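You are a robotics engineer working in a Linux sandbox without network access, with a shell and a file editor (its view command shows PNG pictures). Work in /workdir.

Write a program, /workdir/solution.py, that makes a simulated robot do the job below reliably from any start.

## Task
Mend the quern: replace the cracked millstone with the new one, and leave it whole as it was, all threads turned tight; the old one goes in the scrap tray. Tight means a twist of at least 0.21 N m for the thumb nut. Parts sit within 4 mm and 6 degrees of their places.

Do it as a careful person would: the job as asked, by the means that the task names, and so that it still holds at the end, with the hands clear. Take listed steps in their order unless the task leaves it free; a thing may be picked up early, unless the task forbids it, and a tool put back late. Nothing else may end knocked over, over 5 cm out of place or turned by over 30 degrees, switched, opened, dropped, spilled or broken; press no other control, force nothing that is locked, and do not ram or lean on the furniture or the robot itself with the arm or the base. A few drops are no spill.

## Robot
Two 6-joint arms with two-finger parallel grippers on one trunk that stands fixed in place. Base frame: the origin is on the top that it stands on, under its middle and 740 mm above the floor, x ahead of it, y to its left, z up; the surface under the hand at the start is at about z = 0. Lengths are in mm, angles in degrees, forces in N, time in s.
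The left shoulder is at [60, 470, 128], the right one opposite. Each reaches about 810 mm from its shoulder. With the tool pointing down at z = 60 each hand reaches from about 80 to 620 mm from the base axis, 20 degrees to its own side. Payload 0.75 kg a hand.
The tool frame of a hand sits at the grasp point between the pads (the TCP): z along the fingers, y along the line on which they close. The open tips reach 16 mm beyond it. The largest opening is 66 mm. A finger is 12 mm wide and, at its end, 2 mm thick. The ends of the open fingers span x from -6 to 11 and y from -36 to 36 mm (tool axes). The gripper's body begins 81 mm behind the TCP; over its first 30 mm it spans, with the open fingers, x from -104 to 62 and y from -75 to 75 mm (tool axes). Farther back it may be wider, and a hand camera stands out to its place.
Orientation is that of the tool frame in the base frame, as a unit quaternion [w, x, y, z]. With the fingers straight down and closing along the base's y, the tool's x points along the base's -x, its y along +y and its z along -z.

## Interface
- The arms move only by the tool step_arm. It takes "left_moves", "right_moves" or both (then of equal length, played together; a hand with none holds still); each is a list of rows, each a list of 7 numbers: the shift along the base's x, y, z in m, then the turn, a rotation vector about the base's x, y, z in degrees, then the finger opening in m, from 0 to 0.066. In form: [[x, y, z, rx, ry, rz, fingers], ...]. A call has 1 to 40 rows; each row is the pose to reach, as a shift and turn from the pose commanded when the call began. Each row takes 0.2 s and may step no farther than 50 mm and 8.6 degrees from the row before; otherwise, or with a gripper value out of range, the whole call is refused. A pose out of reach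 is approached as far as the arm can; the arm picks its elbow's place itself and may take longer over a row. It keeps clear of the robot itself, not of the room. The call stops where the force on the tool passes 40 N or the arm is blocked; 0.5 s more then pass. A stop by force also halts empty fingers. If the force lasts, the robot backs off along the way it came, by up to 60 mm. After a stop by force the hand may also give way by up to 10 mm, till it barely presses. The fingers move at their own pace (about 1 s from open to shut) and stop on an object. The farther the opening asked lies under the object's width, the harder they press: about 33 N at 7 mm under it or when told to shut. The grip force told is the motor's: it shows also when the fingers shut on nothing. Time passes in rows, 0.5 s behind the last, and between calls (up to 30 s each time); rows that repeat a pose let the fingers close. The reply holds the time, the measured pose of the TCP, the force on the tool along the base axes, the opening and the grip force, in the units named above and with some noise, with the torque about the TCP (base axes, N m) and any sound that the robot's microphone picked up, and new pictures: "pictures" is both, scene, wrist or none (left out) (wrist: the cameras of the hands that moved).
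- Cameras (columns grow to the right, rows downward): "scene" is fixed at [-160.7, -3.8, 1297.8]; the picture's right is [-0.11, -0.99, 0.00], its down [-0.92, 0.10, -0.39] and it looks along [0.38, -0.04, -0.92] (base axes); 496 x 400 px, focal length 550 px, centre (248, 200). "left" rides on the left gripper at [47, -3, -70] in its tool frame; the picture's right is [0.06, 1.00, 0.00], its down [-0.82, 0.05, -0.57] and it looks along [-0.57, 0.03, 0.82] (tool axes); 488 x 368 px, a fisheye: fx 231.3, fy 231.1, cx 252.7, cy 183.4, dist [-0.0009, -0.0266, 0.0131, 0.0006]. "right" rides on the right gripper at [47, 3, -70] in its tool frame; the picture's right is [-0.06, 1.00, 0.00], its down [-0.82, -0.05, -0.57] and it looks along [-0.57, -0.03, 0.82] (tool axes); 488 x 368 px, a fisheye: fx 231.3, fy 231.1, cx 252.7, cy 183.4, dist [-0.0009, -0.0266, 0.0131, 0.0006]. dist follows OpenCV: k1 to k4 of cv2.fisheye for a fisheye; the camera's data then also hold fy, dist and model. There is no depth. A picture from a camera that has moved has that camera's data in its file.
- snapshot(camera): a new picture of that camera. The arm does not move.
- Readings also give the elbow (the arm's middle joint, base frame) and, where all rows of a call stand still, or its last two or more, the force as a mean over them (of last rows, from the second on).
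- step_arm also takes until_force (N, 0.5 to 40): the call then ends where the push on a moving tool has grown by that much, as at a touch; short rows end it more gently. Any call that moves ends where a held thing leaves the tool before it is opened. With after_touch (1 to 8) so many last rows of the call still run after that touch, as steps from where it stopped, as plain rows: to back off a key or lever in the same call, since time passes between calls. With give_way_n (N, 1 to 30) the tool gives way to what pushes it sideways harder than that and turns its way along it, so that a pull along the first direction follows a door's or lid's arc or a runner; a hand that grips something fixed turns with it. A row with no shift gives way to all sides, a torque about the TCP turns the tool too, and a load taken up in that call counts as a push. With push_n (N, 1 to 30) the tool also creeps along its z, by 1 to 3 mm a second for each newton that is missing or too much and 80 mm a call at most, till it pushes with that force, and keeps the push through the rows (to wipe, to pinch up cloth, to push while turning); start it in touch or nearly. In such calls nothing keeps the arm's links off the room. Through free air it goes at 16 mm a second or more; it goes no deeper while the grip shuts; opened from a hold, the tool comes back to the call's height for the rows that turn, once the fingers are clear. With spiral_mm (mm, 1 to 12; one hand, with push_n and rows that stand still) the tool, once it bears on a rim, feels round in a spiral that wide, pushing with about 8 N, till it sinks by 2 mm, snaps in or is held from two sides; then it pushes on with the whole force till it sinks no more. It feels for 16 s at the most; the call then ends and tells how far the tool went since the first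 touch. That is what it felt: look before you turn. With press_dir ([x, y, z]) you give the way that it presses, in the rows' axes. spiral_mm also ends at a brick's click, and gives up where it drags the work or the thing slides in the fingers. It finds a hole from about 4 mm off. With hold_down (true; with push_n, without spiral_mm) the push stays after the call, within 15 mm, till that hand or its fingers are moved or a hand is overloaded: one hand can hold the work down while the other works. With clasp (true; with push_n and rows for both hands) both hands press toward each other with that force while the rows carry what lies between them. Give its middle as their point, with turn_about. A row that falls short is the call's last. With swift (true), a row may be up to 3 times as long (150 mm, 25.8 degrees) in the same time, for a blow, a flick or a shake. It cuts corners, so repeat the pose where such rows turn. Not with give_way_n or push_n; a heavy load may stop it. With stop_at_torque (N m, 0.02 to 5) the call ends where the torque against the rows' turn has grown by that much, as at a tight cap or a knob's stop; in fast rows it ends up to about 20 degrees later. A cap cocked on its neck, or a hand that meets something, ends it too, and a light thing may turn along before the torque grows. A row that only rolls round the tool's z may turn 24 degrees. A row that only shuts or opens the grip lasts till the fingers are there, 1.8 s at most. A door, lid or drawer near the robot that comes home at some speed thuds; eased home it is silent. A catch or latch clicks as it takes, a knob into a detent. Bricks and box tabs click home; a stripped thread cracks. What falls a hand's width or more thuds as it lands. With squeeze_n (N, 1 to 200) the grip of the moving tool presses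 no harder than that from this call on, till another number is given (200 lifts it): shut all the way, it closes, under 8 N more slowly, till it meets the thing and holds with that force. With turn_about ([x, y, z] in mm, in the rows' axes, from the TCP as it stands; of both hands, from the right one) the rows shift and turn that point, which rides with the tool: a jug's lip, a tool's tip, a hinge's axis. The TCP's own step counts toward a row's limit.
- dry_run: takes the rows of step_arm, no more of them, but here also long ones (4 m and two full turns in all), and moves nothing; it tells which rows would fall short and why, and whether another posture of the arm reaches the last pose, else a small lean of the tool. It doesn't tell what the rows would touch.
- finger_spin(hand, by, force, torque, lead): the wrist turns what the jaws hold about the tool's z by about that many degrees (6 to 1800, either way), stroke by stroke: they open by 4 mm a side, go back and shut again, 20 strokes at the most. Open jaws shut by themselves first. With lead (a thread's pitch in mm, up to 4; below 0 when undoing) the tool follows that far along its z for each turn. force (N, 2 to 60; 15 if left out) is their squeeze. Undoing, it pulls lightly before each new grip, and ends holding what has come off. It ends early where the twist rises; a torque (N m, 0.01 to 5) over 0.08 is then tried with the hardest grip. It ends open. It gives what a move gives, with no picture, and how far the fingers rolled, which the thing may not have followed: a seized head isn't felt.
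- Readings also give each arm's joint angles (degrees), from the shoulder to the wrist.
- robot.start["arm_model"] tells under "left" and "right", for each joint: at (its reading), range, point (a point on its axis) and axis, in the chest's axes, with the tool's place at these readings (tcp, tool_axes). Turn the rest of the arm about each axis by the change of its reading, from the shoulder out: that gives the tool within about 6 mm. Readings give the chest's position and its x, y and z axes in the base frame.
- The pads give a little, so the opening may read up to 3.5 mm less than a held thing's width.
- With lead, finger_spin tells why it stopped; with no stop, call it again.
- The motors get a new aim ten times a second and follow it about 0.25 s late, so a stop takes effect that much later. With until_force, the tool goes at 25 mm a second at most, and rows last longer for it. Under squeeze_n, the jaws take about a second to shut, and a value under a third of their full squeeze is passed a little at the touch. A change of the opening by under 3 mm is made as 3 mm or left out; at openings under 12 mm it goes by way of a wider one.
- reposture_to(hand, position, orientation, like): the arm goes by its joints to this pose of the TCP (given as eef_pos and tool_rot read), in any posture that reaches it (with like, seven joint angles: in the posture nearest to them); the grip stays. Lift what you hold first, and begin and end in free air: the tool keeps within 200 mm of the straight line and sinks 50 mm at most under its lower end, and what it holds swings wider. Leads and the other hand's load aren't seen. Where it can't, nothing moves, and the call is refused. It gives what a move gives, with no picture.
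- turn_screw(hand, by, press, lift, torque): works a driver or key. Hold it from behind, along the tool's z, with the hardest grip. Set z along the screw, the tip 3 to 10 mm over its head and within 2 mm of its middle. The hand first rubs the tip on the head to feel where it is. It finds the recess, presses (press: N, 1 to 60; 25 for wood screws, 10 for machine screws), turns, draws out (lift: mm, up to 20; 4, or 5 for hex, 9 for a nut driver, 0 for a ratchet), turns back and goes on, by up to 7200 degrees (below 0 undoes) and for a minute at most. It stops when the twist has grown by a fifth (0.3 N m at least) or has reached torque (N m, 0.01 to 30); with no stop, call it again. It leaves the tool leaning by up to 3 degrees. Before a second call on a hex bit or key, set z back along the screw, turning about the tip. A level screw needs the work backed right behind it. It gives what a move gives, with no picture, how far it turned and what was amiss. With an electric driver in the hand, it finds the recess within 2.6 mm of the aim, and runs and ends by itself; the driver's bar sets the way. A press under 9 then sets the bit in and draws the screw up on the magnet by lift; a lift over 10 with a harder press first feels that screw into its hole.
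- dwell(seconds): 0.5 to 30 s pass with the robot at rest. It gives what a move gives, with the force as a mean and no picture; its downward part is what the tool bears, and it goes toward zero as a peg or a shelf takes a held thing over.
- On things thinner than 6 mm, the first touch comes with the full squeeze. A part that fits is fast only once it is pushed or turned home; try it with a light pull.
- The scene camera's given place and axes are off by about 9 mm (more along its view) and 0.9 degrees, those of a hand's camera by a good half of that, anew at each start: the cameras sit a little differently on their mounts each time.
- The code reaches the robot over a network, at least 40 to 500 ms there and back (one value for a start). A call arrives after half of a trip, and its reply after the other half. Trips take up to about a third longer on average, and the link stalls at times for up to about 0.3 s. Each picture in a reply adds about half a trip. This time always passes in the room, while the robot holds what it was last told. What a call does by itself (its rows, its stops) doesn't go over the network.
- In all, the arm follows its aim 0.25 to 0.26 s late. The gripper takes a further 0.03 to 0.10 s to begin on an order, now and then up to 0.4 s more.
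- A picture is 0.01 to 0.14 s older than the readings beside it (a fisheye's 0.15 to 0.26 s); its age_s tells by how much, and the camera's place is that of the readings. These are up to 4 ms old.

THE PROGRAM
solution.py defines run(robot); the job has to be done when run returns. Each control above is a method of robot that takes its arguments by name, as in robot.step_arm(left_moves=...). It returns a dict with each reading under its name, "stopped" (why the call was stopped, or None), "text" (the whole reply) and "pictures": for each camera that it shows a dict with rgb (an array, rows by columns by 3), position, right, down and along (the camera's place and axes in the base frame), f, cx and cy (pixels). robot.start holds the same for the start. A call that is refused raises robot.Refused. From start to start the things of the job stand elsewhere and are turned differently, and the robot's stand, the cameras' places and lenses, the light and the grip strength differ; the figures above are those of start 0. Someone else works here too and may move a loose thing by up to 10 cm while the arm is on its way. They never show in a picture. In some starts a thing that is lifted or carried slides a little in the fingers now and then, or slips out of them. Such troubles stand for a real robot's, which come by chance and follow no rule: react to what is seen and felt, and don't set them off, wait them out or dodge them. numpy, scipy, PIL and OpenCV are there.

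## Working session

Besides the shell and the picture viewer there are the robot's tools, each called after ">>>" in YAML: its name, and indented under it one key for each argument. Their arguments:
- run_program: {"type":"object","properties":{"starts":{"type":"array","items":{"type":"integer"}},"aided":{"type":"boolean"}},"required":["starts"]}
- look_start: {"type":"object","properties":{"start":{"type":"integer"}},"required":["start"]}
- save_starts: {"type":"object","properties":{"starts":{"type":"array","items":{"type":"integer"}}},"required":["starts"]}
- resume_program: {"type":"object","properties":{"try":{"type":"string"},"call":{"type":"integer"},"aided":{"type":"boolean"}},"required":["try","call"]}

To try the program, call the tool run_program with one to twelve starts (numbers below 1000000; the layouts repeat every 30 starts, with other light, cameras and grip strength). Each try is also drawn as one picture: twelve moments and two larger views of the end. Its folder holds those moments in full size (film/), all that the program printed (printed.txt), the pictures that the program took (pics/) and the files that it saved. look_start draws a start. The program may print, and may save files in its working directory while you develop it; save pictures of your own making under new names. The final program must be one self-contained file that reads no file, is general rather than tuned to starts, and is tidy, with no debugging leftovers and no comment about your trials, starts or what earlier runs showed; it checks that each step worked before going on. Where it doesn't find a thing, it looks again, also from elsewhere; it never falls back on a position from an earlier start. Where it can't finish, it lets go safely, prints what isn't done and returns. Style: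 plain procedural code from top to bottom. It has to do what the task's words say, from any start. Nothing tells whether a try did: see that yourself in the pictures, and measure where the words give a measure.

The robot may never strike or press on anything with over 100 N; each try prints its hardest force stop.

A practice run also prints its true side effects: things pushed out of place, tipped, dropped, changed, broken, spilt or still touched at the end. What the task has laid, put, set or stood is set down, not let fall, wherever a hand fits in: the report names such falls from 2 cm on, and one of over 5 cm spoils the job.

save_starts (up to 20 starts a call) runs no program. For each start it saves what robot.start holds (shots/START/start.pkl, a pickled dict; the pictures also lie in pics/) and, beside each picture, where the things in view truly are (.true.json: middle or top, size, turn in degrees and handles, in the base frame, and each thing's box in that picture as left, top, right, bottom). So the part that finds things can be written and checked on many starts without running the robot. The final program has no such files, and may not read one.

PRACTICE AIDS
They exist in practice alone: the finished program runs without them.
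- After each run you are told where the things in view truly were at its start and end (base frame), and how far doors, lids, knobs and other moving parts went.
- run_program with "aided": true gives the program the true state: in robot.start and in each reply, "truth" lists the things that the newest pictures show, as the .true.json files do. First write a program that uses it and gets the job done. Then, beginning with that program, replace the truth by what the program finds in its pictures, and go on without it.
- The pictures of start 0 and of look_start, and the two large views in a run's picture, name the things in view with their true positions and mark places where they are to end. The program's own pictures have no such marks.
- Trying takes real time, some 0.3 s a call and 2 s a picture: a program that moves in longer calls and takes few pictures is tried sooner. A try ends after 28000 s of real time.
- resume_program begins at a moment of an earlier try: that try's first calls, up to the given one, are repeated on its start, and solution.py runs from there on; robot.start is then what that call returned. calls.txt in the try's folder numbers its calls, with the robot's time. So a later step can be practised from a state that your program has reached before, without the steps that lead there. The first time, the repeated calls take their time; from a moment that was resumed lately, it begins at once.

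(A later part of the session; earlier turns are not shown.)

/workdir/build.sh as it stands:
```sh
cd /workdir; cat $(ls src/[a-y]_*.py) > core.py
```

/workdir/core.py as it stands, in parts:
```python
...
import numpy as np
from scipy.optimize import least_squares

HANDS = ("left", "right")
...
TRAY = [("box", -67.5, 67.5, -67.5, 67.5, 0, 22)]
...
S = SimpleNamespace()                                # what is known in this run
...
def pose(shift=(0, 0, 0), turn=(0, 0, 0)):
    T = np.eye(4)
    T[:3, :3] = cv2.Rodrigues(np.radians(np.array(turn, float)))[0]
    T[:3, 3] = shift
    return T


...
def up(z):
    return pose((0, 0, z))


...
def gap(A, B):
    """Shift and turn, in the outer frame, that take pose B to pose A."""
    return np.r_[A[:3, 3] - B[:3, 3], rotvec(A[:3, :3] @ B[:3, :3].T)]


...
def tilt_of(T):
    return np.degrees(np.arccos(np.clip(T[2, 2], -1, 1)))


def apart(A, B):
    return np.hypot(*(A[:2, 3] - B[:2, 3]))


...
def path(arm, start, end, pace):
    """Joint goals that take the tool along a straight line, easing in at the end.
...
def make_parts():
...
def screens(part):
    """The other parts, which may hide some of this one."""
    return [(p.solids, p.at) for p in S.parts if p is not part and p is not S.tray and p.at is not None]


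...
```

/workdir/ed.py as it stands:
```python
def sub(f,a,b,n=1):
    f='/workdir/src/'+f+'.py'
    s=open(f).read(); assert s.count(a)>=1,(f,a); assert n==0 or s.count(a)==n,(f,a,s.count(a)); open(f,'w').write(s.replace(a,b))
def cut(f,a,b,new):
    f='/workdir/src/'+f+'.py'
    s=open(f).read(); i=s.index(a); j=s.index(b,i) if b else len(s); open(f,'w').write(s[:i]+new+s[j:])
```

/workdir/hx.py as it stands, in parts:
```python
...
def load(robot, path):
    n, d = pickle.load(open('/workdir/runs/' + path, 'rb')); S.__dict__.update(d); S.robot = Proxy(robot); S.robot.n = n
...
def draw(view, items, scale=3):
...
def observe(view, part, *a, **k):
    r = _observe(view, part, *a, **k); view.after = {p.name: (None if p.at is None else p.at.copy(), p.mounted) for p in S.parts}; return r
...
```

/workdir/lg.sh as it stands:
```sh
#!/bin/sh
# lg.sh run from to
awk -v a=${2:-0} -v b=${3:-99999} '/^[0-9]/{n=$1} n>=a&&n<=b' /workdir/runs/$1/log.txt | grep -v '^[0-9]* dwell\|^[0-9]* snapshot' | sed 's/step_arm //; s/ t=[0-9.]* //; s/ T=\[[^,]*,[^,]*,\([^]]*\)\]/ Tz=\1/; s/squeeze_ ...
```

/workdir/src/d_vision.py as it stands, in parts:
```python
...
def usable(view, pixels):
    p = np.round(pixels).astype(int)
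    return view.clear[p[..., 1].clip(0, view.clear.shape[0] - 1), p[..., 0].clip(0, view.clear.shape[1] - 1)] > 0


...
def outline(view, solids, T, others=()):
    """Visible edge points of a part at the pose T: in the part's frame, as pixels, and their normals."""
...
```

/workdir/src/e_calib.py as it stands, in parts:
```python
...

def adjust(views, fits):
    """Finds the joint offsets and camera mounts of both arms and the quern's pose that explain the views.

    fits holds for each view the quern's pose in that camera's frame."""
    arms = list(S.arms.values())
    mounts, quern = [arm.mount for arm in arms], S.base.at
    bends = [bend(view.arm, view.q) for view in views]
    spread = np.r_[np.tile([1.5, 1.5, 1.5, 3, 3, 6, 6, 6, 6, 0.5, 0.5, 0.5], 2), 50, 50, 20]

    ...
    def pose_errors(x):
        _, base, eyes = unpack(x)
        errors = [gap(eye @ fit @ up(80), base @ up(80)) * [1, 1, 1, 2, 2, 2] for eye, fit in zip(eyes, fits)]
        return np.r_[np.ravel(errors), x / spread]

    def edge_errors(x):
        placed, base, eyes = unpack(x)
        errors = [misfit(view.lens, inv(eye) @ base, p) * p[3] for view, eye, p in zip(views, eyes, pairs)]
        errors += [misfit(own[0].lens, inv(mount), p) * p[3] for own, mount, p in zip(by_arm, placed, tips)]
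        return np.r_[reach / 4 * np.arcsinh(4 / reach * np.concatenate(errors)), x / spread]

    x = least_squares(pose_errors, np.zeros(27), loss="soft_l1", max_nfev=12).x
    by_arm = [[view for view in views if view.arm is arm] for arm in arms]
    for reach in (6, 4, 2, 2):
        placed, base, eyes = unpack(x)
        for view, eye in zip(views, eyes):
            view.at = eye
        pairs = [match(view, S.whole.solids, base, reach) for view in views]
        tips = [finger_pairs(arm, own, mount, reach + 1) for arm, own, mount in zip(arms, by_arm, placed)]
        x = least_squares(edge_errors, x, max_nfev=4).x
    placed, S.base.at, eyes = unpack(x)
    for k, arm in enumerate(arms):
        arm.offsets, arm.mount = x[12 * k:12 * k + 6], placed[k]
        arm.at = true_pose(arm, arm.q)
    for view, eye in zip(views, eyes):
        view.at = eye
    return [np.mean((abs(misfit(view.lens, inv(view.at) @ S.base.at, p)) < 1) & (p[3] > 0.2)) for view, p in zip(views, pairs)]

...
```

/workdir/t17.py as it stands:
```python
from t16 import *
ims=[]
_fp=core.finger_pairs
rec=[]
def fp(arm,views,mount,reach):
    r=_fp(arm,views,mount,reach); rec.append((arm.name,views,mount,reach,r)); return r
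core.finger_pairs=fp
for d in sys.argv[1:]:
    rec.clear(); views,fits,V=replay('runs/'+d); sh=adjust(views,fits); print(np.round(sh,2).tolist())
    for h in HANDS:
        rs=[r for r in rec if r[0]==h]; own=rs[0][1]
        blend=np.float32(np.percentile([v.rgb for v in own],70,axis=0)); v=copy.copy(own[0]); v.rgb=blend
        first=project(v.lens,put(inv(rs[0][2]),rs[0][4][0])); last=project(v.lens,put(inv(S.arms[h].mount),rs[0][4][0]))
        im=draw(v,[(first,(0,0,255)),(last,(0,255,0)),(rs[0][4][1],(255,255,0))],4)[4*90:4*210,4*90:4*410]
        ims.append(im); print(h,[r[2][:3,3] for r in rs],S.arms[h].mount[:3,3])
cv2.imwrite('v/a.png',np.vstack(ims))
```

View /workdir/v/a.png

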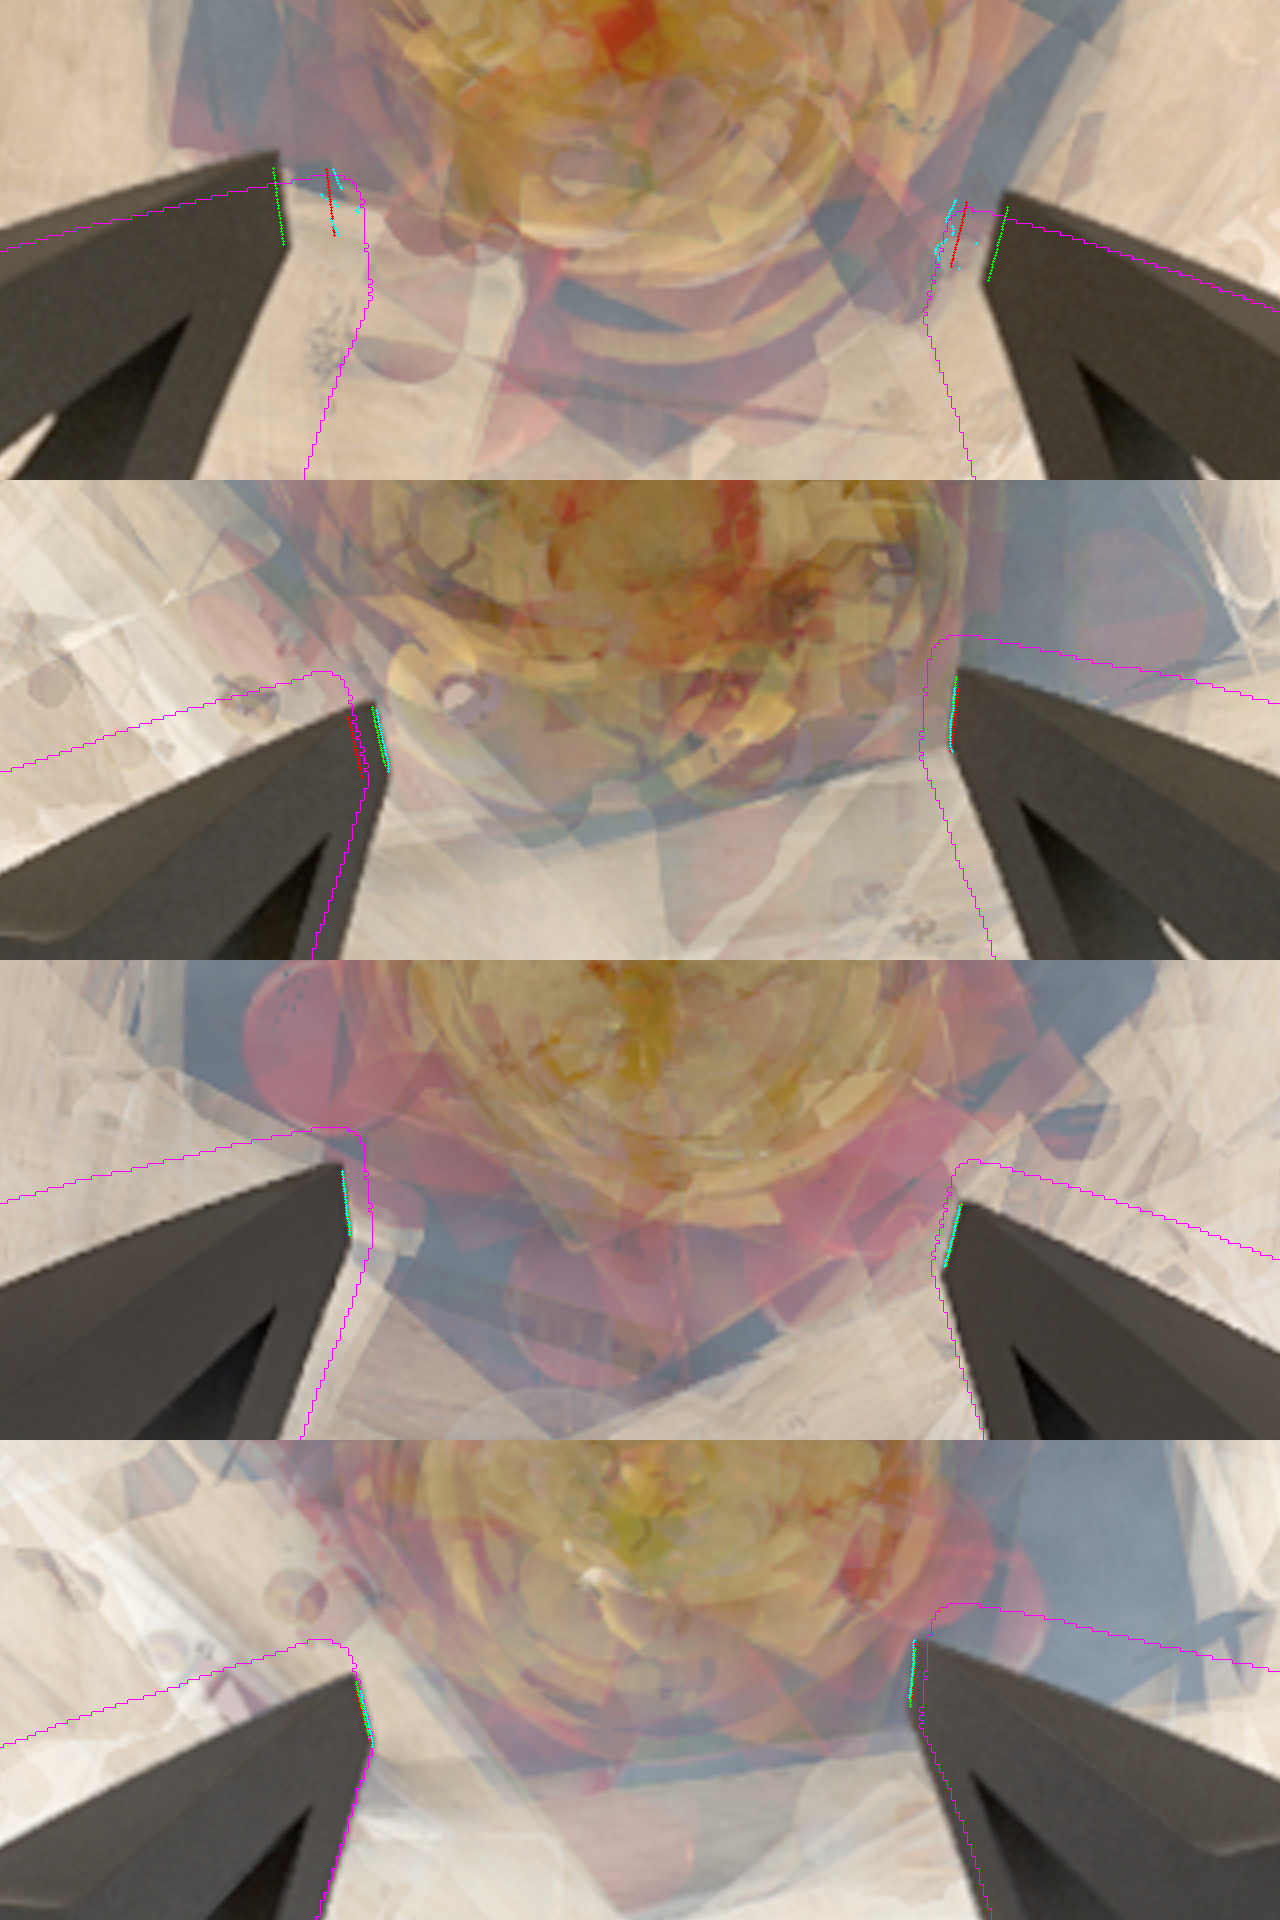

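```bash
cd /workdir; export OMP_NUM_THREADS=1; python3 - <<'E'
from ed import *
cut('e_calib','def adjust(views, fits):','def adjust(views, fits):','''def robust_step(errors, x, spread, scale):
    """A Gauss-Newton step from x that discounts errors beyond scale and holds x near zero by its spread."""
    error = errors(x)
    J = np.array([errors(x + nudge) - error for nudge in 1e-3 * np.eye(len(x))]).T / 1e-3
    weight = np.ones(len(error))
    for _ in range(12):
        change = -np.linalg.solve(J.T @ (J * weight[:, None]) + np.diag(spread ** -2), J.T @ (weight * error) + x / spread ** 2)
        weight = 1 / (1 + ((error + J @ change) / scale) ** 2)
    return x + change


''')
sub('e_calib','''        errors = [gap(eye @ fit @ up(80), base @ up(80)) * [1, 1, 1, 2, 2, 2] for eye, fit in zip(eyes, fits)]
        return np.r_[np.ravel(errors), x / spread]
''','''        return np.ravel([gap(eye @ fit @ up(80), base @ up(80)) * [1, 1, 1, 2, 2, 2] for eye, fit in zip(eyes, fits)])
''')
sub('e_calib','''        return np.r_[reach / 4 * np.arcsinh(4 / reach * np.concatenate(errors)), x / spread]

    x = least_squares(pose_errors, np.zeros(27), loss="soft_l1", max_nfev=12).x
''','''        return np.concatenate(errors)

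    x = np.zeros(27)
    for scale in (6, 3, 2):
        x = robust_step(pose_errors, x, spread, scale)
''')
sub('e_calib','for reach in (6, 4, 2, 2):','for reach in (7, 6, 4, 3, 2, 2):')
sub('e_calib','x = least_squares(edge_errors, x, max_nfev=4).x','x = robust_step(edge_errors, x, spread, reach / 4)')
sub('a_head','from scipy.optimize import least_squares\n','')
E
grep -n least_squares src/*.py; sh build.sh; time python3 t17.py 043_start70 043_start60; time python3 t16.py 034_start30 035_start40 043_start60 043_start70
```

```text
[0.89, 0.82, 0.82, 0.8, 0.68, 0.77, 0.78, 0.92, 0.8, 0.79, 0.78, 0.91, 0.8, 0.76, 0.8, 0.89, 0.79, 0.77]
left [array([ 37.5,  -1.3, -56.7]), array([ 37.3,  -1.4, -56.5]), array([ 37.3,  -1.4, -56.4]), array([ 37.4,  -1.3, -56.4]), array([ 37.5,  -1.3, -56.4]), array([ 37.5,  -1.3, -56.4])] [ 37.5  -1.3 -56.4]
right [array([ 49.2,   0.7, -76.6]), array([ 49.1,   0.5, -76.4]), array([ 49.1,   0.5, -76.4]), array([ 49.3,   0.5, -76.6]), array([ 49.4,   0.5, -76.6]), array([ 49.5,   0.5, -76.6])] [ 49.5   0.5 -76.6]
[0.83, 0.88, 0.89, 0.88, 0.83, 0.79, 0.84, 0.86, 0.81, 0.84, 0.86, 0.82, 0.82, 0.78, 0.82, 0.83, 0.82, 0.79]
left [array([ 48.5,  -2.2, -69.3]), array([ 48.3,  -2.1, -69.6]), array([ 48.3,  -2.1, -69.6]), array([ 48.4,  -2.1, -69.6]), array([ 48.5,  -2.1, -69.6]), array([ 48.5,  -2.1, -69.7])] [ 48.6  -2.1 -69.7]
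right [array([ 53. ,   4.3, -79. ]), array([ 52.9,   4.1, -79.2]), array([ 52.9,   4.1, -79.2]), array([ 53.1,   4.1, -79.3]), array([ 53.2,   4.1, -79.3]), array([ 53.2,   4.2, -79.4])] [ 53.2   4.2 -79.4]
034_start30 18 0.72 0.79 [-0.9  0.6 -1.   1.1  2.3  2.4] [ 1.4 -3.6 -0.1  0.6 -0.2 -0. ] [ 1.1  0.7 -0.8 -2.6 -0.1 -7.3] [-1.3 -1.6  4.8 -0.2 -0.4 -0.1]
035_start40 18 0.59 0.78 [ 0.4  0.9 -1.2 -1.   2.2 -0.5] [-3.7 -0.3  2.6  0.  -0.1 -0. ] [ 1.2  1.6 -1.8 -4.3  2.3 -2.9] [-5.4 -1.7  6.9  0.1  0.1  0. ]
043_start60 18 0.79 0.83 [-0.9  0.7 -1.2  1.   2.4  3. ] [ 1.3  1.4  0.1  0.3 -0.3  0.1] [ 1.1  0.8 -0.9 -2.6 -0.2 -7.9] [ 5.5  0.5 -8.1 -0.4 -0.4 -0.1]
043_start70 18 0.76 0.81 [ 0.7  0.5 -0.8 -0.9  2.1  0. ] [-10.7   1.9  13.5  -0.1  -0.1  -0. ] [ 1.6  1.3 -1.4 -4.5  2.3 -2.3] [ 2.8 -3.5 -5.1 -0.4 -0.2 -0.2]
real	0m7.367s
user	0m6.068s
sys	0m1.236s

real	0m12.650s
user	0m10.931s
sys	0m1.531s
```

```bash
cd /workdir; export OMP_NUM_THREADS=1; (python3 t16.py 031 034 035 038 043 > v/cal_all.txt 2>&1 &) ; ls runs/043_start68 runs/043_start68/pics | head -40; grep -n "scrap tray seen\|scrap tray spotted" runs/0[34]*/log.txt | awk -F'log.txt:' '{split($2,a," "); printf "%s %s %s | ", substr($1,6), a[4], a[5]; if (NR%4==0) print ""}'
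```

```text
runs/043_start68:
calls.txt
ck_0.pkl
ck_1.pkl
ck_2.pkl
film
film.png
log.txt
pics
printed.txt
solution.py

runs/043_start68/pics:
000_left.json
000_left.png
000_right.json
000_right.png
000_scene.json
000_scene.png
007_scene.json
007_scene.png
013_left.json
013_left.png
017_left.json
017_left.png
021_left.json
021_left.png
025_left.json
025_left.png
029_left.json
029_left.png
033_left.json
033_left.png
037_left.json
037_left.png
041_left.json
041_left.png
045_left.json
045_left.png
049_left.json
031_start35/ spotted 0.73 | 031_start35/ seen 0.89 | 031_start35/ seen 0.88 | 031_start36/ spotted 0.70 | 
031_start36/ seen 1.00 | 031_start36/ seen 0.88 | 031_start37/ spotted 0.68 | 031_start37/ seen 0.87 | 
031_start37/ seen 0.89 | 031_start42/ spotted 0.69 | 031_start42/ seen 0.88 | 031_start42/ seen 0.89 | 
031_start43/ spotted 0.83 | 031_start43/ seen 0.85 | 031_start43/ seen 0.91 | 031_start49/ spotted 0.55 | 
031_start49/ seen 0.90 | 031_start49/ seen 0.93 | 034_start30/ spotted 0.89 | 034_start30/ seen 0.77 | 
034_start30/ seen 0.92 | 034_start31/ spotted 0.74 | 034_start31/ seen 0.86 | 034_start31/ seen 0.88 | 
034_start38/ spotted 0.80 | 034_start38/ seen 1.00 | 034_start38/ seen 0.90 | 034_start47/ spotted 0.81 | 
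034_start47/ seen 0.84 | 034_start47/ seen 0.92 | 035_start32/ spotted 0.75 | 035_start32/ seen 0.71 | 
035_start32/ seen 0.92 | 035_start33/ spotted 0.87 | 035_start33/ seen 0.97 | 035_start33/ seen 0.89 | 
035_start39/ spotted 0.74 | 035_start39/ seen 0.84 | 035_start39/ seen 0.91 | 035_start40/ spotted 0.66 | 
035_start40/ seen 0.86 | 035_start40/ seen 0.88 | 035_start41/ spotted 0.63 | 035_start41/ seen 0.85 | 
035_start41/ seen 0.88 | 035_start46/ spotted 0.75 | 035_start46/ seen 0.89 | 035_start46/ seen 0.88 | 
036_start32/ spotted 0.74 | 036_start32/ spotted 0.47 | 036_start32/ spotted 0.54 | 036_start32/ spotted 0.51 | 
036_start32/ spotted 0.74 | 036_start32/ spotted 0.74 | 036_start32/ spotted 0.86 | 036_start32/ spotted 0.78 | 
036_start32/ spotted 0.93 | 036_start32/ spotted 0.94 | 036_start32/ spotted 0.74 | 037_start4/ spotted 0.92 | 
037_start4/ spotted 0.51 | 037_start4/ spotted 0.69 | 037_start4/ spotted 0.30 | 037_start4/ spotted 0.72 | 
037_start4/ spotted 0.92 | 037_start4/ spotted 0.87 | 037_start4/ spotted 0.57 | 037_start4/ spotted 0.94 | 
037_start4/ spotted 0.93 | 037_start4/ spotted 0.92 | 038_start32/ spotted 0.75 | 038_start64/ spotted 0.69 | 
038_start64/ seen 0.76 | 038_start64/ seen 0.90 | 038_start65/ spotted 0.66 | 038_start65/ seen 0.94 | 
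038_start65/ seen 0.89 | 038_start69/ spotted 0.76 | 038_start69/ seen 0.88 | 038_start69/ seen 0.90 | 
038_start71/ spotted 0.85 | 038_start71/ seen 0.94 | 038_start71/ seen 0.88 | 038_start73/ spotted 0.62 | 
038_start74/ spotted 0.66 | 038_start74/ seen 0.24 | 038_start74/ spotted 0.65 | 038_start74/ seen 0.32 | 
038_start74/ spotted 0.65 | 038_start74/ seen 0.29 | 038_start74/ spotted 0.65 | 038_start74/ seen 0.68 | 
038_start74/ seen 0.88 | 038_start78/ spotted 0.86 | 038_start78/ seen 0.86 | 038_start78/ seen 0.90 | 
041_start73/ seen 0.80 | 041_start73/ seen 0.91 | 043_start60/ spotted 0.59 | 043_start60/ spotted 0.41 | 
043_start60/ spotted 0.72 | 043_start60/ seen 0.92 | 043_start60/ seen 0.90 | 043_start61/ spotted 0.69 | 
043_start61/ seen 0.84 | 043_start61/ seen 0.88 | 043_start62/ spotted 0.76 | 043_start62/ seen 0.93 | 
043_start63/ spotted 0.89 | 043_start63/ seen 0.49 | 043_start63/ seen 0.85 | 043_start63/ seen 0.40 | 
043_start63/ spotted 0.89 | 043_start63/ seen 0.55 | 043_start66/ spotted 0.80 | 043_start66/ seen 0.97 | 
043_start66/ seen 0.89 | 043_start67/ spotted 0.71 | 043_start67/ seen 0.92 | 043_start67/ seen 0.88 | 
043_start68/ spotted 0.67 | 043_start68/ seen 0.50 | 043_start70/ spotted 0.67 | 043_start70/ seen 0.90 | 
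043_start70/ seen 0.90 | 043_start72/ spotted 0.77 | 043_start72/ seen 0.88 | 043_start72/ seen 0.89 | 
043_start75/ spotted 0.92 | 043_start75/ seen 0.94 | 043_start75/ seen 0.91 | 043_start76/ spotted 0.73 | 
043_start76/ seen 0.72 | 043_start76/ seen 0.89 | 043_start77/ spotted 0.92 | 043_start77/ seen 0.85 | 
043_start77/ seen 0.90 | 
```

```bash
cd /workdir; sh lg.sh 043_start68 235 262 200; echo; sh lg.sh 043_start63 270 320 200 | grep -v "rows=" ; ls runs/043_start68/pics | tail -8;  ls runs/043_start63/pics | tail -22; grep "truth scrap" runs/043_start68/log.txt runs/043_start63/log.txt | head -6
```

```text
235 r rows=2 at=[358.6 43.1 108.6] tilt=[23.4 -5. ] j7=-24.0 F=[-1.1, -1.2, 0.9] Tz= 0.0 w=52.0/0.1
236 r rows=2 at=[359. 43.8 108.9] tilt=[23.5 -5.1] j7=-24.2 F=[1.8, 3.0, -0.6] Tz= 0.02 w=52.0/0.0
237 r rows=2 at=[358.8 43.6 109.3] tilt=[23.5 -5.1] j7=-24.1 F=[1.8, 2.9, -1.6] Tz= 0.0 w=52.0/0.1
238 r rows=2 at=[358.5 43.2 109.8] tilt=[23.3 -5. ] j7=-24.1 F=[0.5, 1.4, -1.6] Tz= -0.01 w=52.0/0.0
 quern seen 0.62 [357.9 42.7 9.8] yaw -86.4 tilt 0.0
 cracked millstone seen 0.71 [358. 43.3 64.4] yaw -87.0 tilt 0.1 change [ 0.1 0.6 0.6 0. 0. -0.7]
241 r rows=2 at=[358. 43.8 113.6] tilt=[23.9 -5.2] j7=-24.0 F=[3.6, 5.6, 0.4] Tz= 0.01 w=26.0/33.1
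242 r rows=3 at=[356.9 42.3 116.5] tilt=[23.4 -4.8] j7=-23.6 F=[2.5, 4.2, -10.1] Tz= -0.05 w=26.0/33.6
243 r rows=3 at=[357.1 43.3 124.2] tilt=[23.4 -4.9] j7=-23.2 F=[0.0, 0.7, -8.3] Tz= -0.03 w=26.0/33.3
244 r rows=5 at=[357.4 43.4 139.8] tilt=[23.5 -5. ] j7=-23.0 F=[1.0, 0.9, -8.6] Tz= 0.02 w=26.0/32.6
245 r rows=5 at=[357.8 43.6 158.3] tilt=[23.6 -5. ] j7=-22.0 F=[0.7, 2.0, -9.3] Tz= -0.01 w=26.0/33.3
246 r rows=5 at=[357.7 44. 179.4] tilt=[23.9 -5.2] j7=-21.6 F=[0.5, 0.5, -8.5] Tz= 0.0 w=26.0/32.8
247 r rows=8 at=[359.4 44.5 212.1] tilt=[25.3 -6.1] j7=-21.1 F=[-3.9, -6.3, -7.9] Tz= -0.02 w=26.0/32.7
 cracked millstone seen 0.79 [360.9 44.8 163.1] yaw -86.5 tilt 1.8 change [ 0.4 -0.6 -0.3 -1. -0.7 0.6]
250 r rows=10 at=[328.6 -1.6 216.4] tilt=[12.2 2.3] j7=-21.0 F=[-1.6, -0.9, -5.8] Tz= -0.03 w=26.0/32.5
251 r rows=18 at=[331.5 -39.2 215.6] tilt=[12.3 -6.7] j7=-1.5 F=[4.6, 7.2, -3.7] Tz= 0.02 w=26.0/33.0
252 r rows=16 at=[ 334.6 -103.2 210.9] tilt=[ 13.8 -21.4] j7=31.3 F=[3.0, 5.2, -3.6] Tz= -0.04 w=26.0/32.7
253 r rows=7 at=[ 335. -102.6 139.3] tilt=[ 14.4 -21.8] j7=34.8 F=[0.2, 0.8, -3.3] Tz= -0.07 w=26.0/32.6
 cracked millstone seen 0.76 [ 334.8 -102.2 89.2] yaw -133.2 tilt 0.6 change [-0.2 -0.2 -0.2 -0.4 0.5 0.2]
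 scrap tray seen 0.50 [ 397.5 -272.6 11. ] yaw 1.0 tilt 0.0 change [ 128.1 -130.7 -0. -0. 0. -0.5]
256 r rows=5 at=[ 334.4 -104.4 203.9] tilt=[ 13.8 -21.6] j7=31.3 F=[0.6, 2.4, -7.6] Tz= 0.0 w=26.0/32.9
257 r rows=13 at=[ 437.9 -209.3 209.9] tilt=[ 22.2 -12.5] j7=-34.8 F=[-3.1, -2.7, -5.6] Tz= -0.02 w=26.0/33.1
258 r rows=6 at=[ 438.4 -205.6 140.3] tilt=[ 23.3 -12.5] j7=-40.1 F=[-0.5, 0.8, -4.2] Tz= 0.06 w=26.0/32.8
 cracked millstone seen 0.80 [ 438.5 -205.1 90.2] yaw -103.8 tilt 0.5 change [-0. 0.1 -0.1 0. 0.1 -0. ]

 cracked millstone seen 0.83 [297.9 48.9 149.2] yaw -96.2 tilt 1.9 change [ 0.3 -0.3 -0. -0.1 -0.2 0.2]
 cracked millstone seen 0.77 [ 168.5 -121.5 85.6] yaw -3.8 tilt 0.5 change [-0.2 0.2 -3.8 0.2 0.4 0.3]
 scrap tray seen 0.49 [ 108.6 -257.3 10.4] yaw 3.3 tilt 0.0 change [-137.1 -109.6 -0.6 0. -0. 7.5]
 cracked millstone seen 0.87 [ 72.8 -178.8 86.3] yaw -57.4 tilt 12.6 change [-0.1 0.1 0.3 0.1 0.3 0. ]
 scrap tray seen 0.85 [ 246.5 -143.5 10.8] yaw -4.1 tilt 0.1 change [137.9 113.9 0.5 -0. 0.1 -7.3]
 cracked millstone seen 0.87 [294.8 -75.8 76.1] yaw -109.3 tilt 0.5 change [ -0.3 -0.4 -11.4 -0.4 0.2 0.1]
 scrap tray seen 0.40 [118.5 -9.2 10.7] yaw -5.0 tilt 0.0 change [-128. 134.3 -0.1 -0. -0.1 -0.9]
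 scrap tray spotted 0.89 [ 245.7 -147.7 11. ] yaw -4.2 tilt 0.0
 cracked millstone seen 0.90 [294.2 -78.8 88.2] yaw -109.3 tilt 0.3 change [ 0. 0.1 -0.1 0. 0. -0. ]
 scrap tray seen 0.55 [107.6 17.1 11. ] yaw 85.1 tilt 0.0 change [-138.1 164.9 -0. -0. -0. 89.3]
 cracked millstone seen 0.86 [85.5 44.6 57.6] yaw 79.7 tilt 33.6 change [-0.4 -0.1 -0.5 -0.1 0.1 0. ]
 cracked millstone seen 0.86 [87.2 41.5 23.8] yaw 80.9 tilt 31.6 change [-0.2 -1.7 -0.8 -2.1 -0.3 1. ]
 cracked millstone seen 0.85 [86.3 41.5 23.5] yaw 82.6 tilt 31.3 change [-1.3 -3.5 -0.9 -4.2 0.7 2.7]
278_right.json
278_right.png
288_right.json
288_right.png
294_right.json
294_right.png
300_right.json
300_right.png
294_right.json
294_right.png
298_right.json
298_right.png
308_right.json
308_right.png
315_right.json
315_right.png
321_right.json
321_right.png
327_right.json
327_right.png
333_scene.json
333_scene.png
338_right.json
338_right.png
345_right.json
345_right.png
354_right.json
354_right.png
360_right.json
360_right.png
runs/043_start68/log.txt:    truth scrap tray [269.0, -141.0, 22.0] yaw -88.0 tilt 0
runs/043_start68/log.txt:    truth scrap tray [269.0, -141.0, 22.0] yaw -88.0 tilt 0
runs/043_start68/log.txt:    truth scrap tray [269.0, -141.0, 22.0] yaw -88.0 tilt 0
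runs/043_start63/log.txt:    truth scrap tray [250.0, -147.0, 22.0] yaw -94.0 tilt 0
runs/043_start63/log.txt:    truth scrap tray [250.0, -147.0, 22.0] yaw -94.0 tilt 0
runs/043_start63/log.txt:    truth scrap tray [250.0, -147.0, 22.0] yaw -94.0 tilt 0
```

```bash
cd /workdir; sh lg.sh 043_start63 268 300 150 | cut -c1-120; python3 - <<'E'
import cv2,numpy as np,glob
fs=['runs/043_start68/pics/294_right.png']+['runs/043_start68/pics/300_right.png']+['runs/043_start63/pics/%s_right.png'%n for n in ('315','321','327','338')]
ims=[cv2.imread(f) for f in fs]
for i,f in zip(ims,fs): cv2.putText(i,f[9:],(4,16),0,0.5,(0,255,255),1)
cv2.imwrite('v/a.png',cv2.resize(np.vstack([np.hstack(ims[:3]),np.hstack(ims[3:])]),None,fx=1.2,fy=1.2))
E
```

```text
268 r rows=5 at=[297.5 48.6 191.7] tilt=[16.3 -6.4] j7=-4.5 F=[1.4, 2.9, -6.7] Tz= -0.02 w=25.8/32.9
 cracked millstone seen 0.83 [297.9 48.9 149.2] yaw -96.2 tilt 1.9 change [ 0.3 -0.3 -0. -0.1 -0.2 0.2]
271 r rows=6 at=[296.8 47.4 218.9] tilt=[17.3 -6.8] j7=-4.3 F=[-2.2, -5.2, -7.5] Tz= -0.02 w=25.8/32.9
272 r rows=5 at=[284.2 23.1 224.6] tilt=[10.5 -3.6] j7=-4.1 F=[0.2, 1.0, -5.2] Tz= 0.0 w=25.8/33.3
273 r rows=18 at=[249.1 -16.9 221.7] tilt=[9. 1.6] j7=-31.2 F=[3.8, 7.2, -3.3] Tz= 0.03 w=25.8/33.4
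274 r rows=20 at=[ 168.4 -120.6 214.2] tilt=[ 6. 14.1] j7=-97.8 F=[2.2, 4.2, -3.8] Tz= -0.07 w=25.8/32.9
275 r rows=7 at=[ 167.5 -121.4 132.9] tilt=[ 5.4 14.3] j7=-102.0 F=[-0.7, -0.4, -4.1] Tz= 0.01 w=25.8/33.3
 cracked millstone seen 0.77 [ 168.5 -121.5 85.6] yaw -3.8 tilt 0.5 change [-0.2 0.2 -3.8 0.2 0.4 0.3]
 scrap tray seen 0.49 [ 108.6 -257.3 10.4] yaw 3.3 tilt 0.0 change [-137.1 -109.6 -0.6 0. -0. 7.5]
278 r rows=2 at=[ 166. -123.1 145.7] tilt=[ 5.1 14.6] j7=-101.2 F=[0.4, 1.4, -8.5] Tz= -0.03 w=25.8/32.9
279 r rows=12 at=[ 84.3 -176.8 152.4] tilt=[16.3 15.7] j7=-44.8 F=[1.2, 4.6, -4.3] Tz= 0.04 w=25.8/32.4
280 r rows=2 at=[ 82.4 -178.9 132.5] tilt=[16.2 16.4] j7=-46.7 F=[-0.1, 0.2, -3.6] Tz= 0.04 w=25.8/32.9
 cracked millstone seen 0.87 [ 72.8 -178.8 86.3] yaw -57.4 tilt 12.6 change [-0.1 0.1 0.3 0.1 0.3 0. ]
 scrap tray seen 0.85 [ 246.5 -143.5 10.8] yaw -4.1 tilt 0.1 change [137.9 113.9 0.5 -0. 0.1 -7.3]
283 r rows=5 at=[ 81.6 -181. 207.2] tilt=[16.2 16.5] j7=-40.1 F=[0.2, 1.6, -7.8] Tz= -0.05 w=25.8/33.0
284 r rows=18 at=[244.9 -99. 206.4] tilt=[13.4 -2.1] j7=-7.1 F=[-1.8, -3.8, -7.0] Tz= 0.03 w=25.8/32.8
285 r rows=7 at=[293.5 -74.4 205.6] tilt=[12.1 -8.3] j7=3.8 F=[-2.6, -3.9, -7.0] Tz= 0.04 w=25.8/32.6
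286 r rows=7 at=[295.7 -74.4 134.7] tilt=[12.3 -8.6] j7=4.4 F=[-0.4, 0.2, -3.0] Tz= 0.02 w=25.8/33.1
 cracked millstone seen 0.87 [294.8 -75.8 76.1] yaw -109.3 tilt 0.5 change [ -0.3 -0.4 -11.4 -0.4 0.2 0.1]
 scrap tray seen 0.40 [118.5 -9.2 10.7] yaw -5.0 tilt 0.0 change [-128. 134.3 -0.1 -0. -0.1 -0.9]
289 r rows=7 at=[296.5 -74.9 199.6] tilt=[11.7 -8.4] j7=4.2 F=[1.0, 1.9, -7.6] Tz= -0.01 w=25.8/32.4
290 r rows=18 at=[ 295.6 -238.5 230.6] tilt=[ 4.8 -8.3] j7=12.0 F=[3.9, 2.4, -3.5] Tz= 0.03 w=25.8/32.6
291 r rows=14 at=[ 287.2 -440.6 255.1] tilt=[ 0. -1.2] j7=-0.7 F=[0.3, 0.4, -6.7] Tz= 0.0 w=25.8/32.9
 scrap tray spotted 0.89 [ 245.7 -147.7 11. ] yaw -4.2 tilt 0.0
294 r rows=18 at=[ 291.3 -193.1 223.1] tilt=[ 6.6 -8.6] j7=10.7 F=[-2.4, -3.3, -6.9] Tz= -0.01 w=25.8/33.4
295 r rows=14 at=[291.9 -78.5 205.8] tilt=[12.5 -8.7] j7=3.8 F=[-1.9, -2.1, -5.6] Tz= 0.01 w=25.8/32.6
296 r rows=6 at=[294.7 -78.3 147.2] tilt=[12.9 -8.9] j7=4.0 F=[-0.5, 0.8, -4.1] Tz= -0.03 w=25.8/33.4
 cracked millstone seen 0.90 [294.2 -78.8 88.2] yaw -109.3 tilt 0.3 change [ 0. 0.1 -0.1 0. 0. -0. ]
 scrap tray seen 0.55 [107.6 17.1 11. ] yaw 85.1 tilt 0.0 change [-138.1 164.9 -0. -0. -0. 89.3]
299 r rows=7 at=[293.8 -79.2 204.1] tilt=[12.5 -8.5] j7=3.4 F=[-0.6, 0.8, -7.5] Tz= 0.0 w=25.8/33.0
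300 r rows=18 at=[191.4 -26.4 207.3] tilt=[16.4 13.3] j7=97.8 F=[-1.2, -3.4, -6.8] Tz= 0.01 w=25.8/33.1
```

View /workdir/v/a.png

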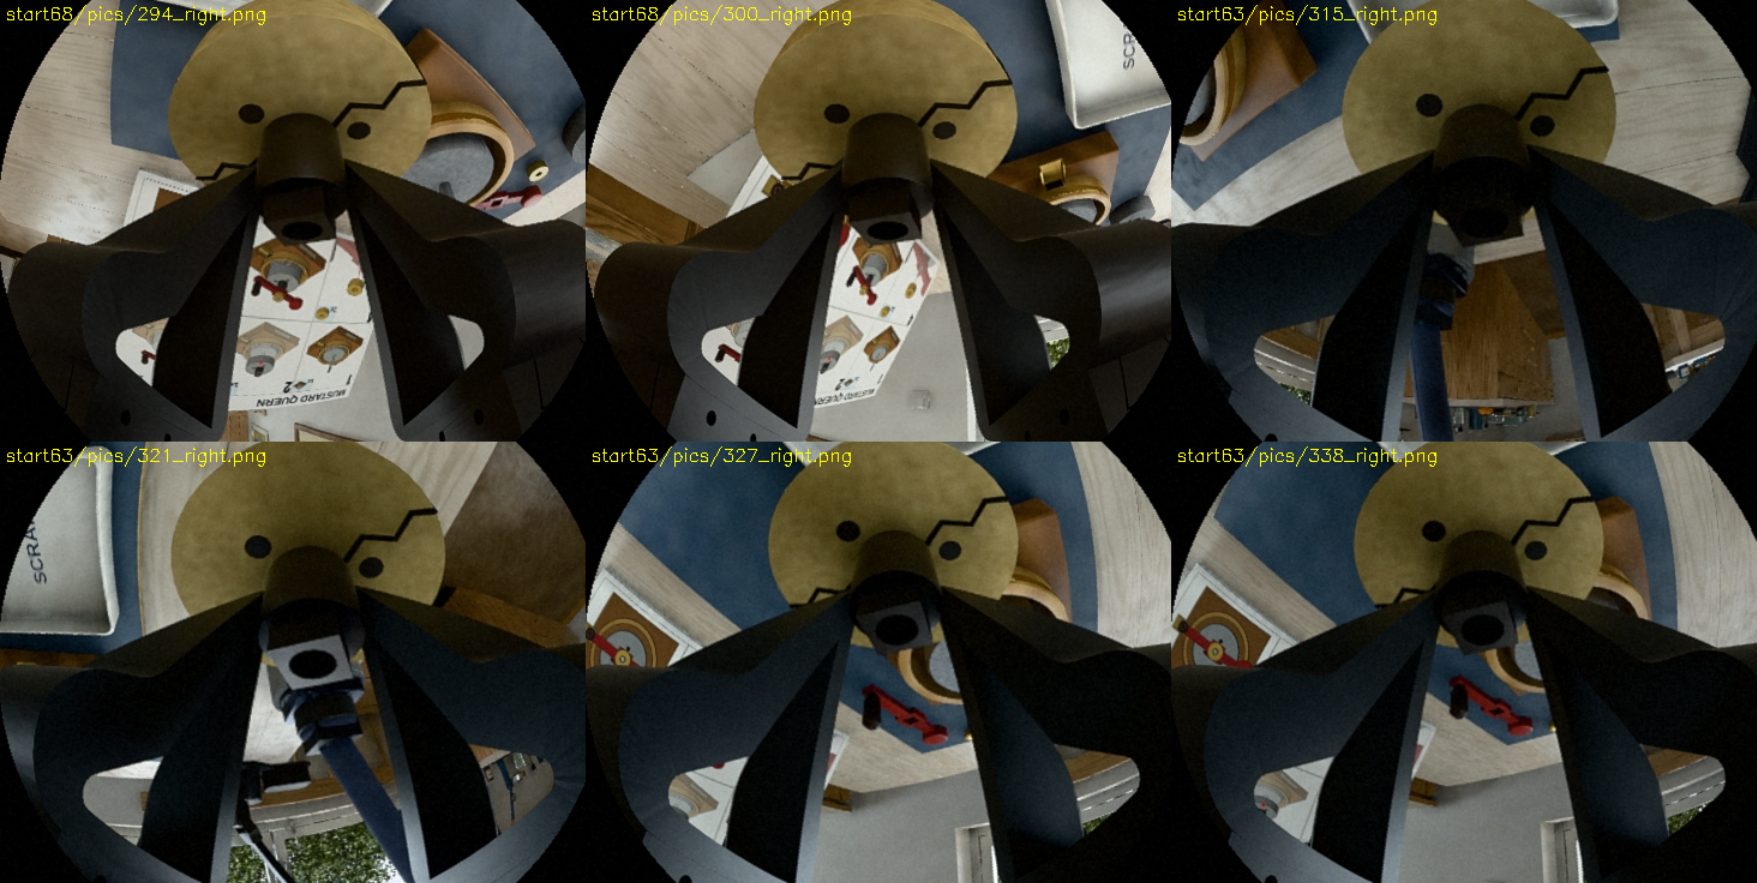

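```bash
cd /workdir; export OMP_NUM_THREADS=1; cat > t18.py <<'E'
from hx import *
import glob,io
class R: f=io.StringIO()
S.robot=R; make_parts(); rng=np.random.default_rng(0); ims=[]
for d in sorted(sum([glob.glob('runs/'+p+'*') for p in sys.argv[1:]],[])):
    if not os.path.exists(d+'/views.pkl'): continue
    V=pickle.load(open(d+'/views.pkl','rb'))
    tr_=[v.after['scrap tray'][0] for v in V if hasattr(v,'after')]
    if not tr_: continue
    final=tr_[-1]; first=[v.state['scrap tray'][0] for v in V if v.state['scrap tray'][0] is not None][0]
    for v in V:
        st=getattr(v,'after',None)
        if st and v.arm is not None and st['cracked millstone'][0] is not None and apart(st['cracked millstone'][0],final)<25 and 30<st['cracked millstone'][0][2,3]<60:
            out=[]
            for off in [None,(8,-8),(-10,6),(30,10),(0,-45),(70,40),(-60,60)]:
                for p in S.parts: p.at,p.mounted=st[p.name]
                S.tray.at=e=first if off is None else pose((*off,0))@final
                R.f.seek(0); R.f.truncate(); ok=observe(v,S.tray,[15,15,2,0.3,0.3,15]); sc=R.f.getvalue().split()[3]
                out.append(f'{sc} e{apart(S.tray.at,final):3.0f} m{apart(S.tray.at,e):3.0f}')
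            S.tray.at=final; P,px,_=outline(v,TRAY,final,screens(S.tray))
            print(d[5:],f'lean {180-tilt_of(v.tool):2.0f} n {usable(v,px).sum():3d}',' | '.join(out),flush=True)
            ims.append(draw(v,[(px[usable(v,px)],(0,255,0))],1)); break
ims=ims[-12:]
while len(ims)%4: ims.append(0*ims[0])
cv2.imwrite('v/a.png',np.vstack([np.hstack(ims[i:i+4]) for i in range(0,len(ims),4)]))
E
python3 t18.py 031 034 035 038 041 043; cat v/cal_all.txt
```

```text
031_start35 lean  0 n  78 0.85 e  0 m  1 | 0.90 e  2 m  9 | 0.78 e  9 m  4 | 0.20 e 32 m  0 | 0.51 e  9 m 36 | 0.32 e 81 m  0 | 0.56 e 79 m  7
031_start36 lean 15 n  62 0.82 e  0 m  2 | 0.85 e  4 m  7 | 0.80 e  7 m  5 | 0.86 e  4 m 31 | 0.65 e 53 m 10 | 0.17 e 81 m  0 | 0.71 e 73 m 24
031_start37 lean 19 n  89 0.77 e  5 m  3 | 0.66 e 11 m  7 | 0.86 e  7 m  6 | 0.40 e 32 m  0 | 0.57 e 43 m  5 | 0.06 e 81 m  0 | 0.28 e 85 m  0
031_start42 lean  1 n  81 0.83 e  0 m  3 | 0.26 e 11 m  0 | 0.82 e  8 m  6 | 0.55 e 53 m 25 | 0.63 e  0 m 45 | 0.17 e 81 m  0 | 0.46 e 84 m  2
031_start43 lean 20 n  93 0.91 e  1 m  2 | 0.67 e  7 m  7 | 0.89 e  7 m  5 | 0.13 e 32 m  0 | 0.48 e 47 m  2 | 0.35 e 81 m  0 | 0.45 e 88 m  4
031_start49 lean  3 n  94 0.92 e  1 m  2 | 0.92 e  1 m 12 | 0.79 e  9 m  4 | 0.77 e  3 m 29 | 0.92 e  1 m 46 | 0.40 e 81 m  0 | 0.48 e 83 m  2
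034_start30 lean  5 n  80 0.86 e  4 m  3 | 0.90 e  2 m 10 | 0.83 e  6 m  7 | 0.51 e 33 m  9 | 0.91 e  2 m 43 | 0.28 e 81 m  0 | 0.19 e 85 m  0
034_start31 lean 19 n  62 0.92 e  3 m  3 | 0.93 e  5 m  9 | 0.54 e 10 m  4 | 0.33 e 32 m  0 | 0.88 e 47 m  4 | 0.06 e 81 m  0 | 0.23 e 85 m  0
034_start38 lean 25 n  63 0.87 e  2 m  3 | 0.78 e  7 m  6 | 0.83 e 12 m  5 | 0.17 e 32 m  0 | 0.33 e 45 m  0 | 0.19 e 81 m  0 | 0.21 e 85 m  0
034_start47 lean 11 n  87 0.90 e  0 m  4 | 0.27 e 11 m  0 | 0.72 e 11 m  3 | 0.20 e 32 m  0 | 0.37 e 45 m  0 | 0.72 e 81 m  1 | 0.69 e 58 m 29
035_start32 lean 20 n  91 0.54 e 27 m 27 | 0.78 e 11 m  8 | 0.84 e  7 m  5 | 0.82 e 52 m 24 | 0.43 e 45 m  0 | 0.72 e 76 m 10 | 0.28 e 85 m  0
035_start33 lean 18 n  66 0.86 e  0 m  3 | 0.85 e  3 m 12 | 0.80 e  8 m  4 | 0.86 e  2 m 30 | 0.71 e 45 m  2 | 0.06 e 81 m  0 | 0.50 e 55 m 31
035_start39 lean 16 n  89 0.94 e  0 m  4 | 0.19 e 11 m  0 | 0.80 e  7 m  6 | 0.11 e 32 m  0 | 0.56 e 46 m  2 | 0.20 e 81 m  0 | 0.51 e 66 m 19
035_start40 lean 25 n  62 0.88 e 10 m  1 | 0.76 e  6 m  6 | 0.89 e  5 m  7 | 0.40 e 32 m  0 | 0.79 e 45 m  5 | 0.04 e 81 m  0 | 0.33 e 85 m  0
035_start41 lean  1 n  87 0.86 e  0 m  5 | 0.87 e  3 m  8 | 0.83 e  8 m  6 | 0.15 e 32 m  0 | 0.38 e 45 m  0 | 0.16 e 81 m  0 | 0.58 e 79 m  8
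035_start46 lean 21 n  69 0.85 e  6 m  3 | 0.87 e  0 m 11 | 0.77 e 11 m  3 | 0.87 e  0 m 32 | 0.61 e 46 m  2 | 0.26 e 81 m  0 | 0.48 e 69 m 25
038_start64 lean 24 n  59 0.86 e  0 m  5 | 0.70 e  8 m  6 | 0.54 e  8 m  7 | 0.17 e 32 m  0 | 0.46 e 46 m  1 | 0.73 e129 m 50 | 0.27 e 85 m  0
038_start65 lean  3 n  81 0.86 e  0 m  4 | 0.90 e  3 m  9 | 0.79 e 10 m  7 | 0.86 e  0 m 32 | 0.86 e  0 m 45 | 0.47 e 48 m 44 | 0.49 e 88 m  3
038_start69 lean 16 n 108 0.86 e  0 m  4 | 0.38 e 11 m  0 | 0.78 e  7 m  7 | 0.69 e 45 m 17 | 0.48 e 45 m  2 | 0.26 e 81 m  0 | 0.55 e 67 m 18
038_start71 lean  0 n  76 0.83 e  0 m  2 | 0.92 e  3 m  8 | 0.70 e  8 m  4 | 0.81 e  2 m 30 | 0.62 e  4 m 41 | 0.56 e 53 m 44 | 0.64 e 79 m  9
038_start74 lean 26 n  57 0.84 e  0 m  1 | 0.89 e  4 m  7 | 0.46 e  8 m  6 | 0.30 e 32 m  0 | 0.52 e 60 m 17 | 0.26 e 81 m  0 | 0.54 e 85 m  2
038_start78 lean 25 n  77 0.88 e  0 m  3 | 0.80 e  4 m  8 | 0.86 e 13 m  6 | 0.64 e  4 m 28 | 0.28 e 45 m  0 | 0.15 e 81 m  0 | 0.54 e 94 m  9
041_start73 lean 20 n  63 0.87 e  0 m  2 | 0.87 e  0 m 11 | 0.73 e 10 m  4 | 0.77 e  2 m 30 | 0.63 e 42 m  3 | 0.32 e 81 m  0 | 0.46 e 80 m 12
043_start60 lean  4 n  93 0.89 e  0 m  3 | 0.77 e  4 m  7 | 0.73 e  9 m  4 | 0.88 e  0 m 31 | 0.81 e  7 m 43 | 0.50 e 75 m 38 | 0.48 e 66 m 21
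043_start61 lean 19 n  54 0.95 e  5 m  2 | 0.95 e  5 m  8 | 0.42 e 12 m  0 | 0.28 e 32 m  0 | 0.85 e 44 m  3 | 0.04 e 81 m  0 | 0.34 e 85 m  0
043_start66 lean 16 n  65 0.88 e  0 m  4 | 0.84 e  4 m  7 | 0.88 e  0 m 12 | 0.85 e  3 m 29 | 0.59 e 49 m  7 | 0.12 e 81 m  0 | 0.46 e 88 m  4
043_start67 lean 19 n  82 0.91 e  7 m  2 | 0.81 e  0 m 12 | 0.66 e  9 m  3 | 0.78 e  2 m 30 | 0.74 e 45 m  4 | 0.13 e 81 m  0 | 0.25 e 85 m  0
043_start70 lean 24 n  85 0.88 e  0 m  5 | 0.88 e  0 m 11 | 0.88 e  0 m 12 | 0.48 e 33 m  5 | 0.39 e 45 m  0 | 0.28 e 81 m  0 | 0.60 e 67 m 34
043_start72 lean  0 n  84 0.86 e  0 m  2 | 0.86 e  0 m 11 | 0.82 e  8 m  7 | 0.18 e 32 m  0 | 0.82 e  2 m 43 | 0.37 e 81 m  0 | 0.48 e 84 m  1
031_start35 20 0.73 0.80 [-0.5  0.6 -1.5  1.7 -0.4  2.9] [-3.9  2.5 -3.5  0.3 -0.1 -0.2] [ 0.3  0.9 -1.4 -1.7 -0.  -3.2] [-6.4 -0.8  7.1 -0.4  0.2 -0. ]
031_start36 18 0.75 0.83 [-0.1  0.5 -1.1 -3.4  0.1 -0.6] [-10.2  -2.   10.5  -0.3  -0.3   0. ] [-0.7  0.8 -1.6  3.5 -2.7 -1.3] [-8.4  0.8  1.1 -0.5  0.3 -0. ]
031_start37 19 0.67 0.77 [ 0.3  0.7 -1.5  0.5 -1.1  2.1] [ 0.6 -0.7 -0.3 -0.5  0.2 -0.2] [-0.1  1.  -1.5 -2.   1.9  2.4] [ 4.7  0.8  2.2 -0.   0.2 -0.1]
031_start42 18 0.75 0.82 [ 0.1  0.4 -1.   0.6 -1.2  1.2] [-3.9 -1.5  3.2 -0.   0.1 -0. ] [-0.1  0.8 -1.2 -1.8  1.5  3.3] [-2.1  3.5  6.5 -0.4  0.  -0. ]
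```

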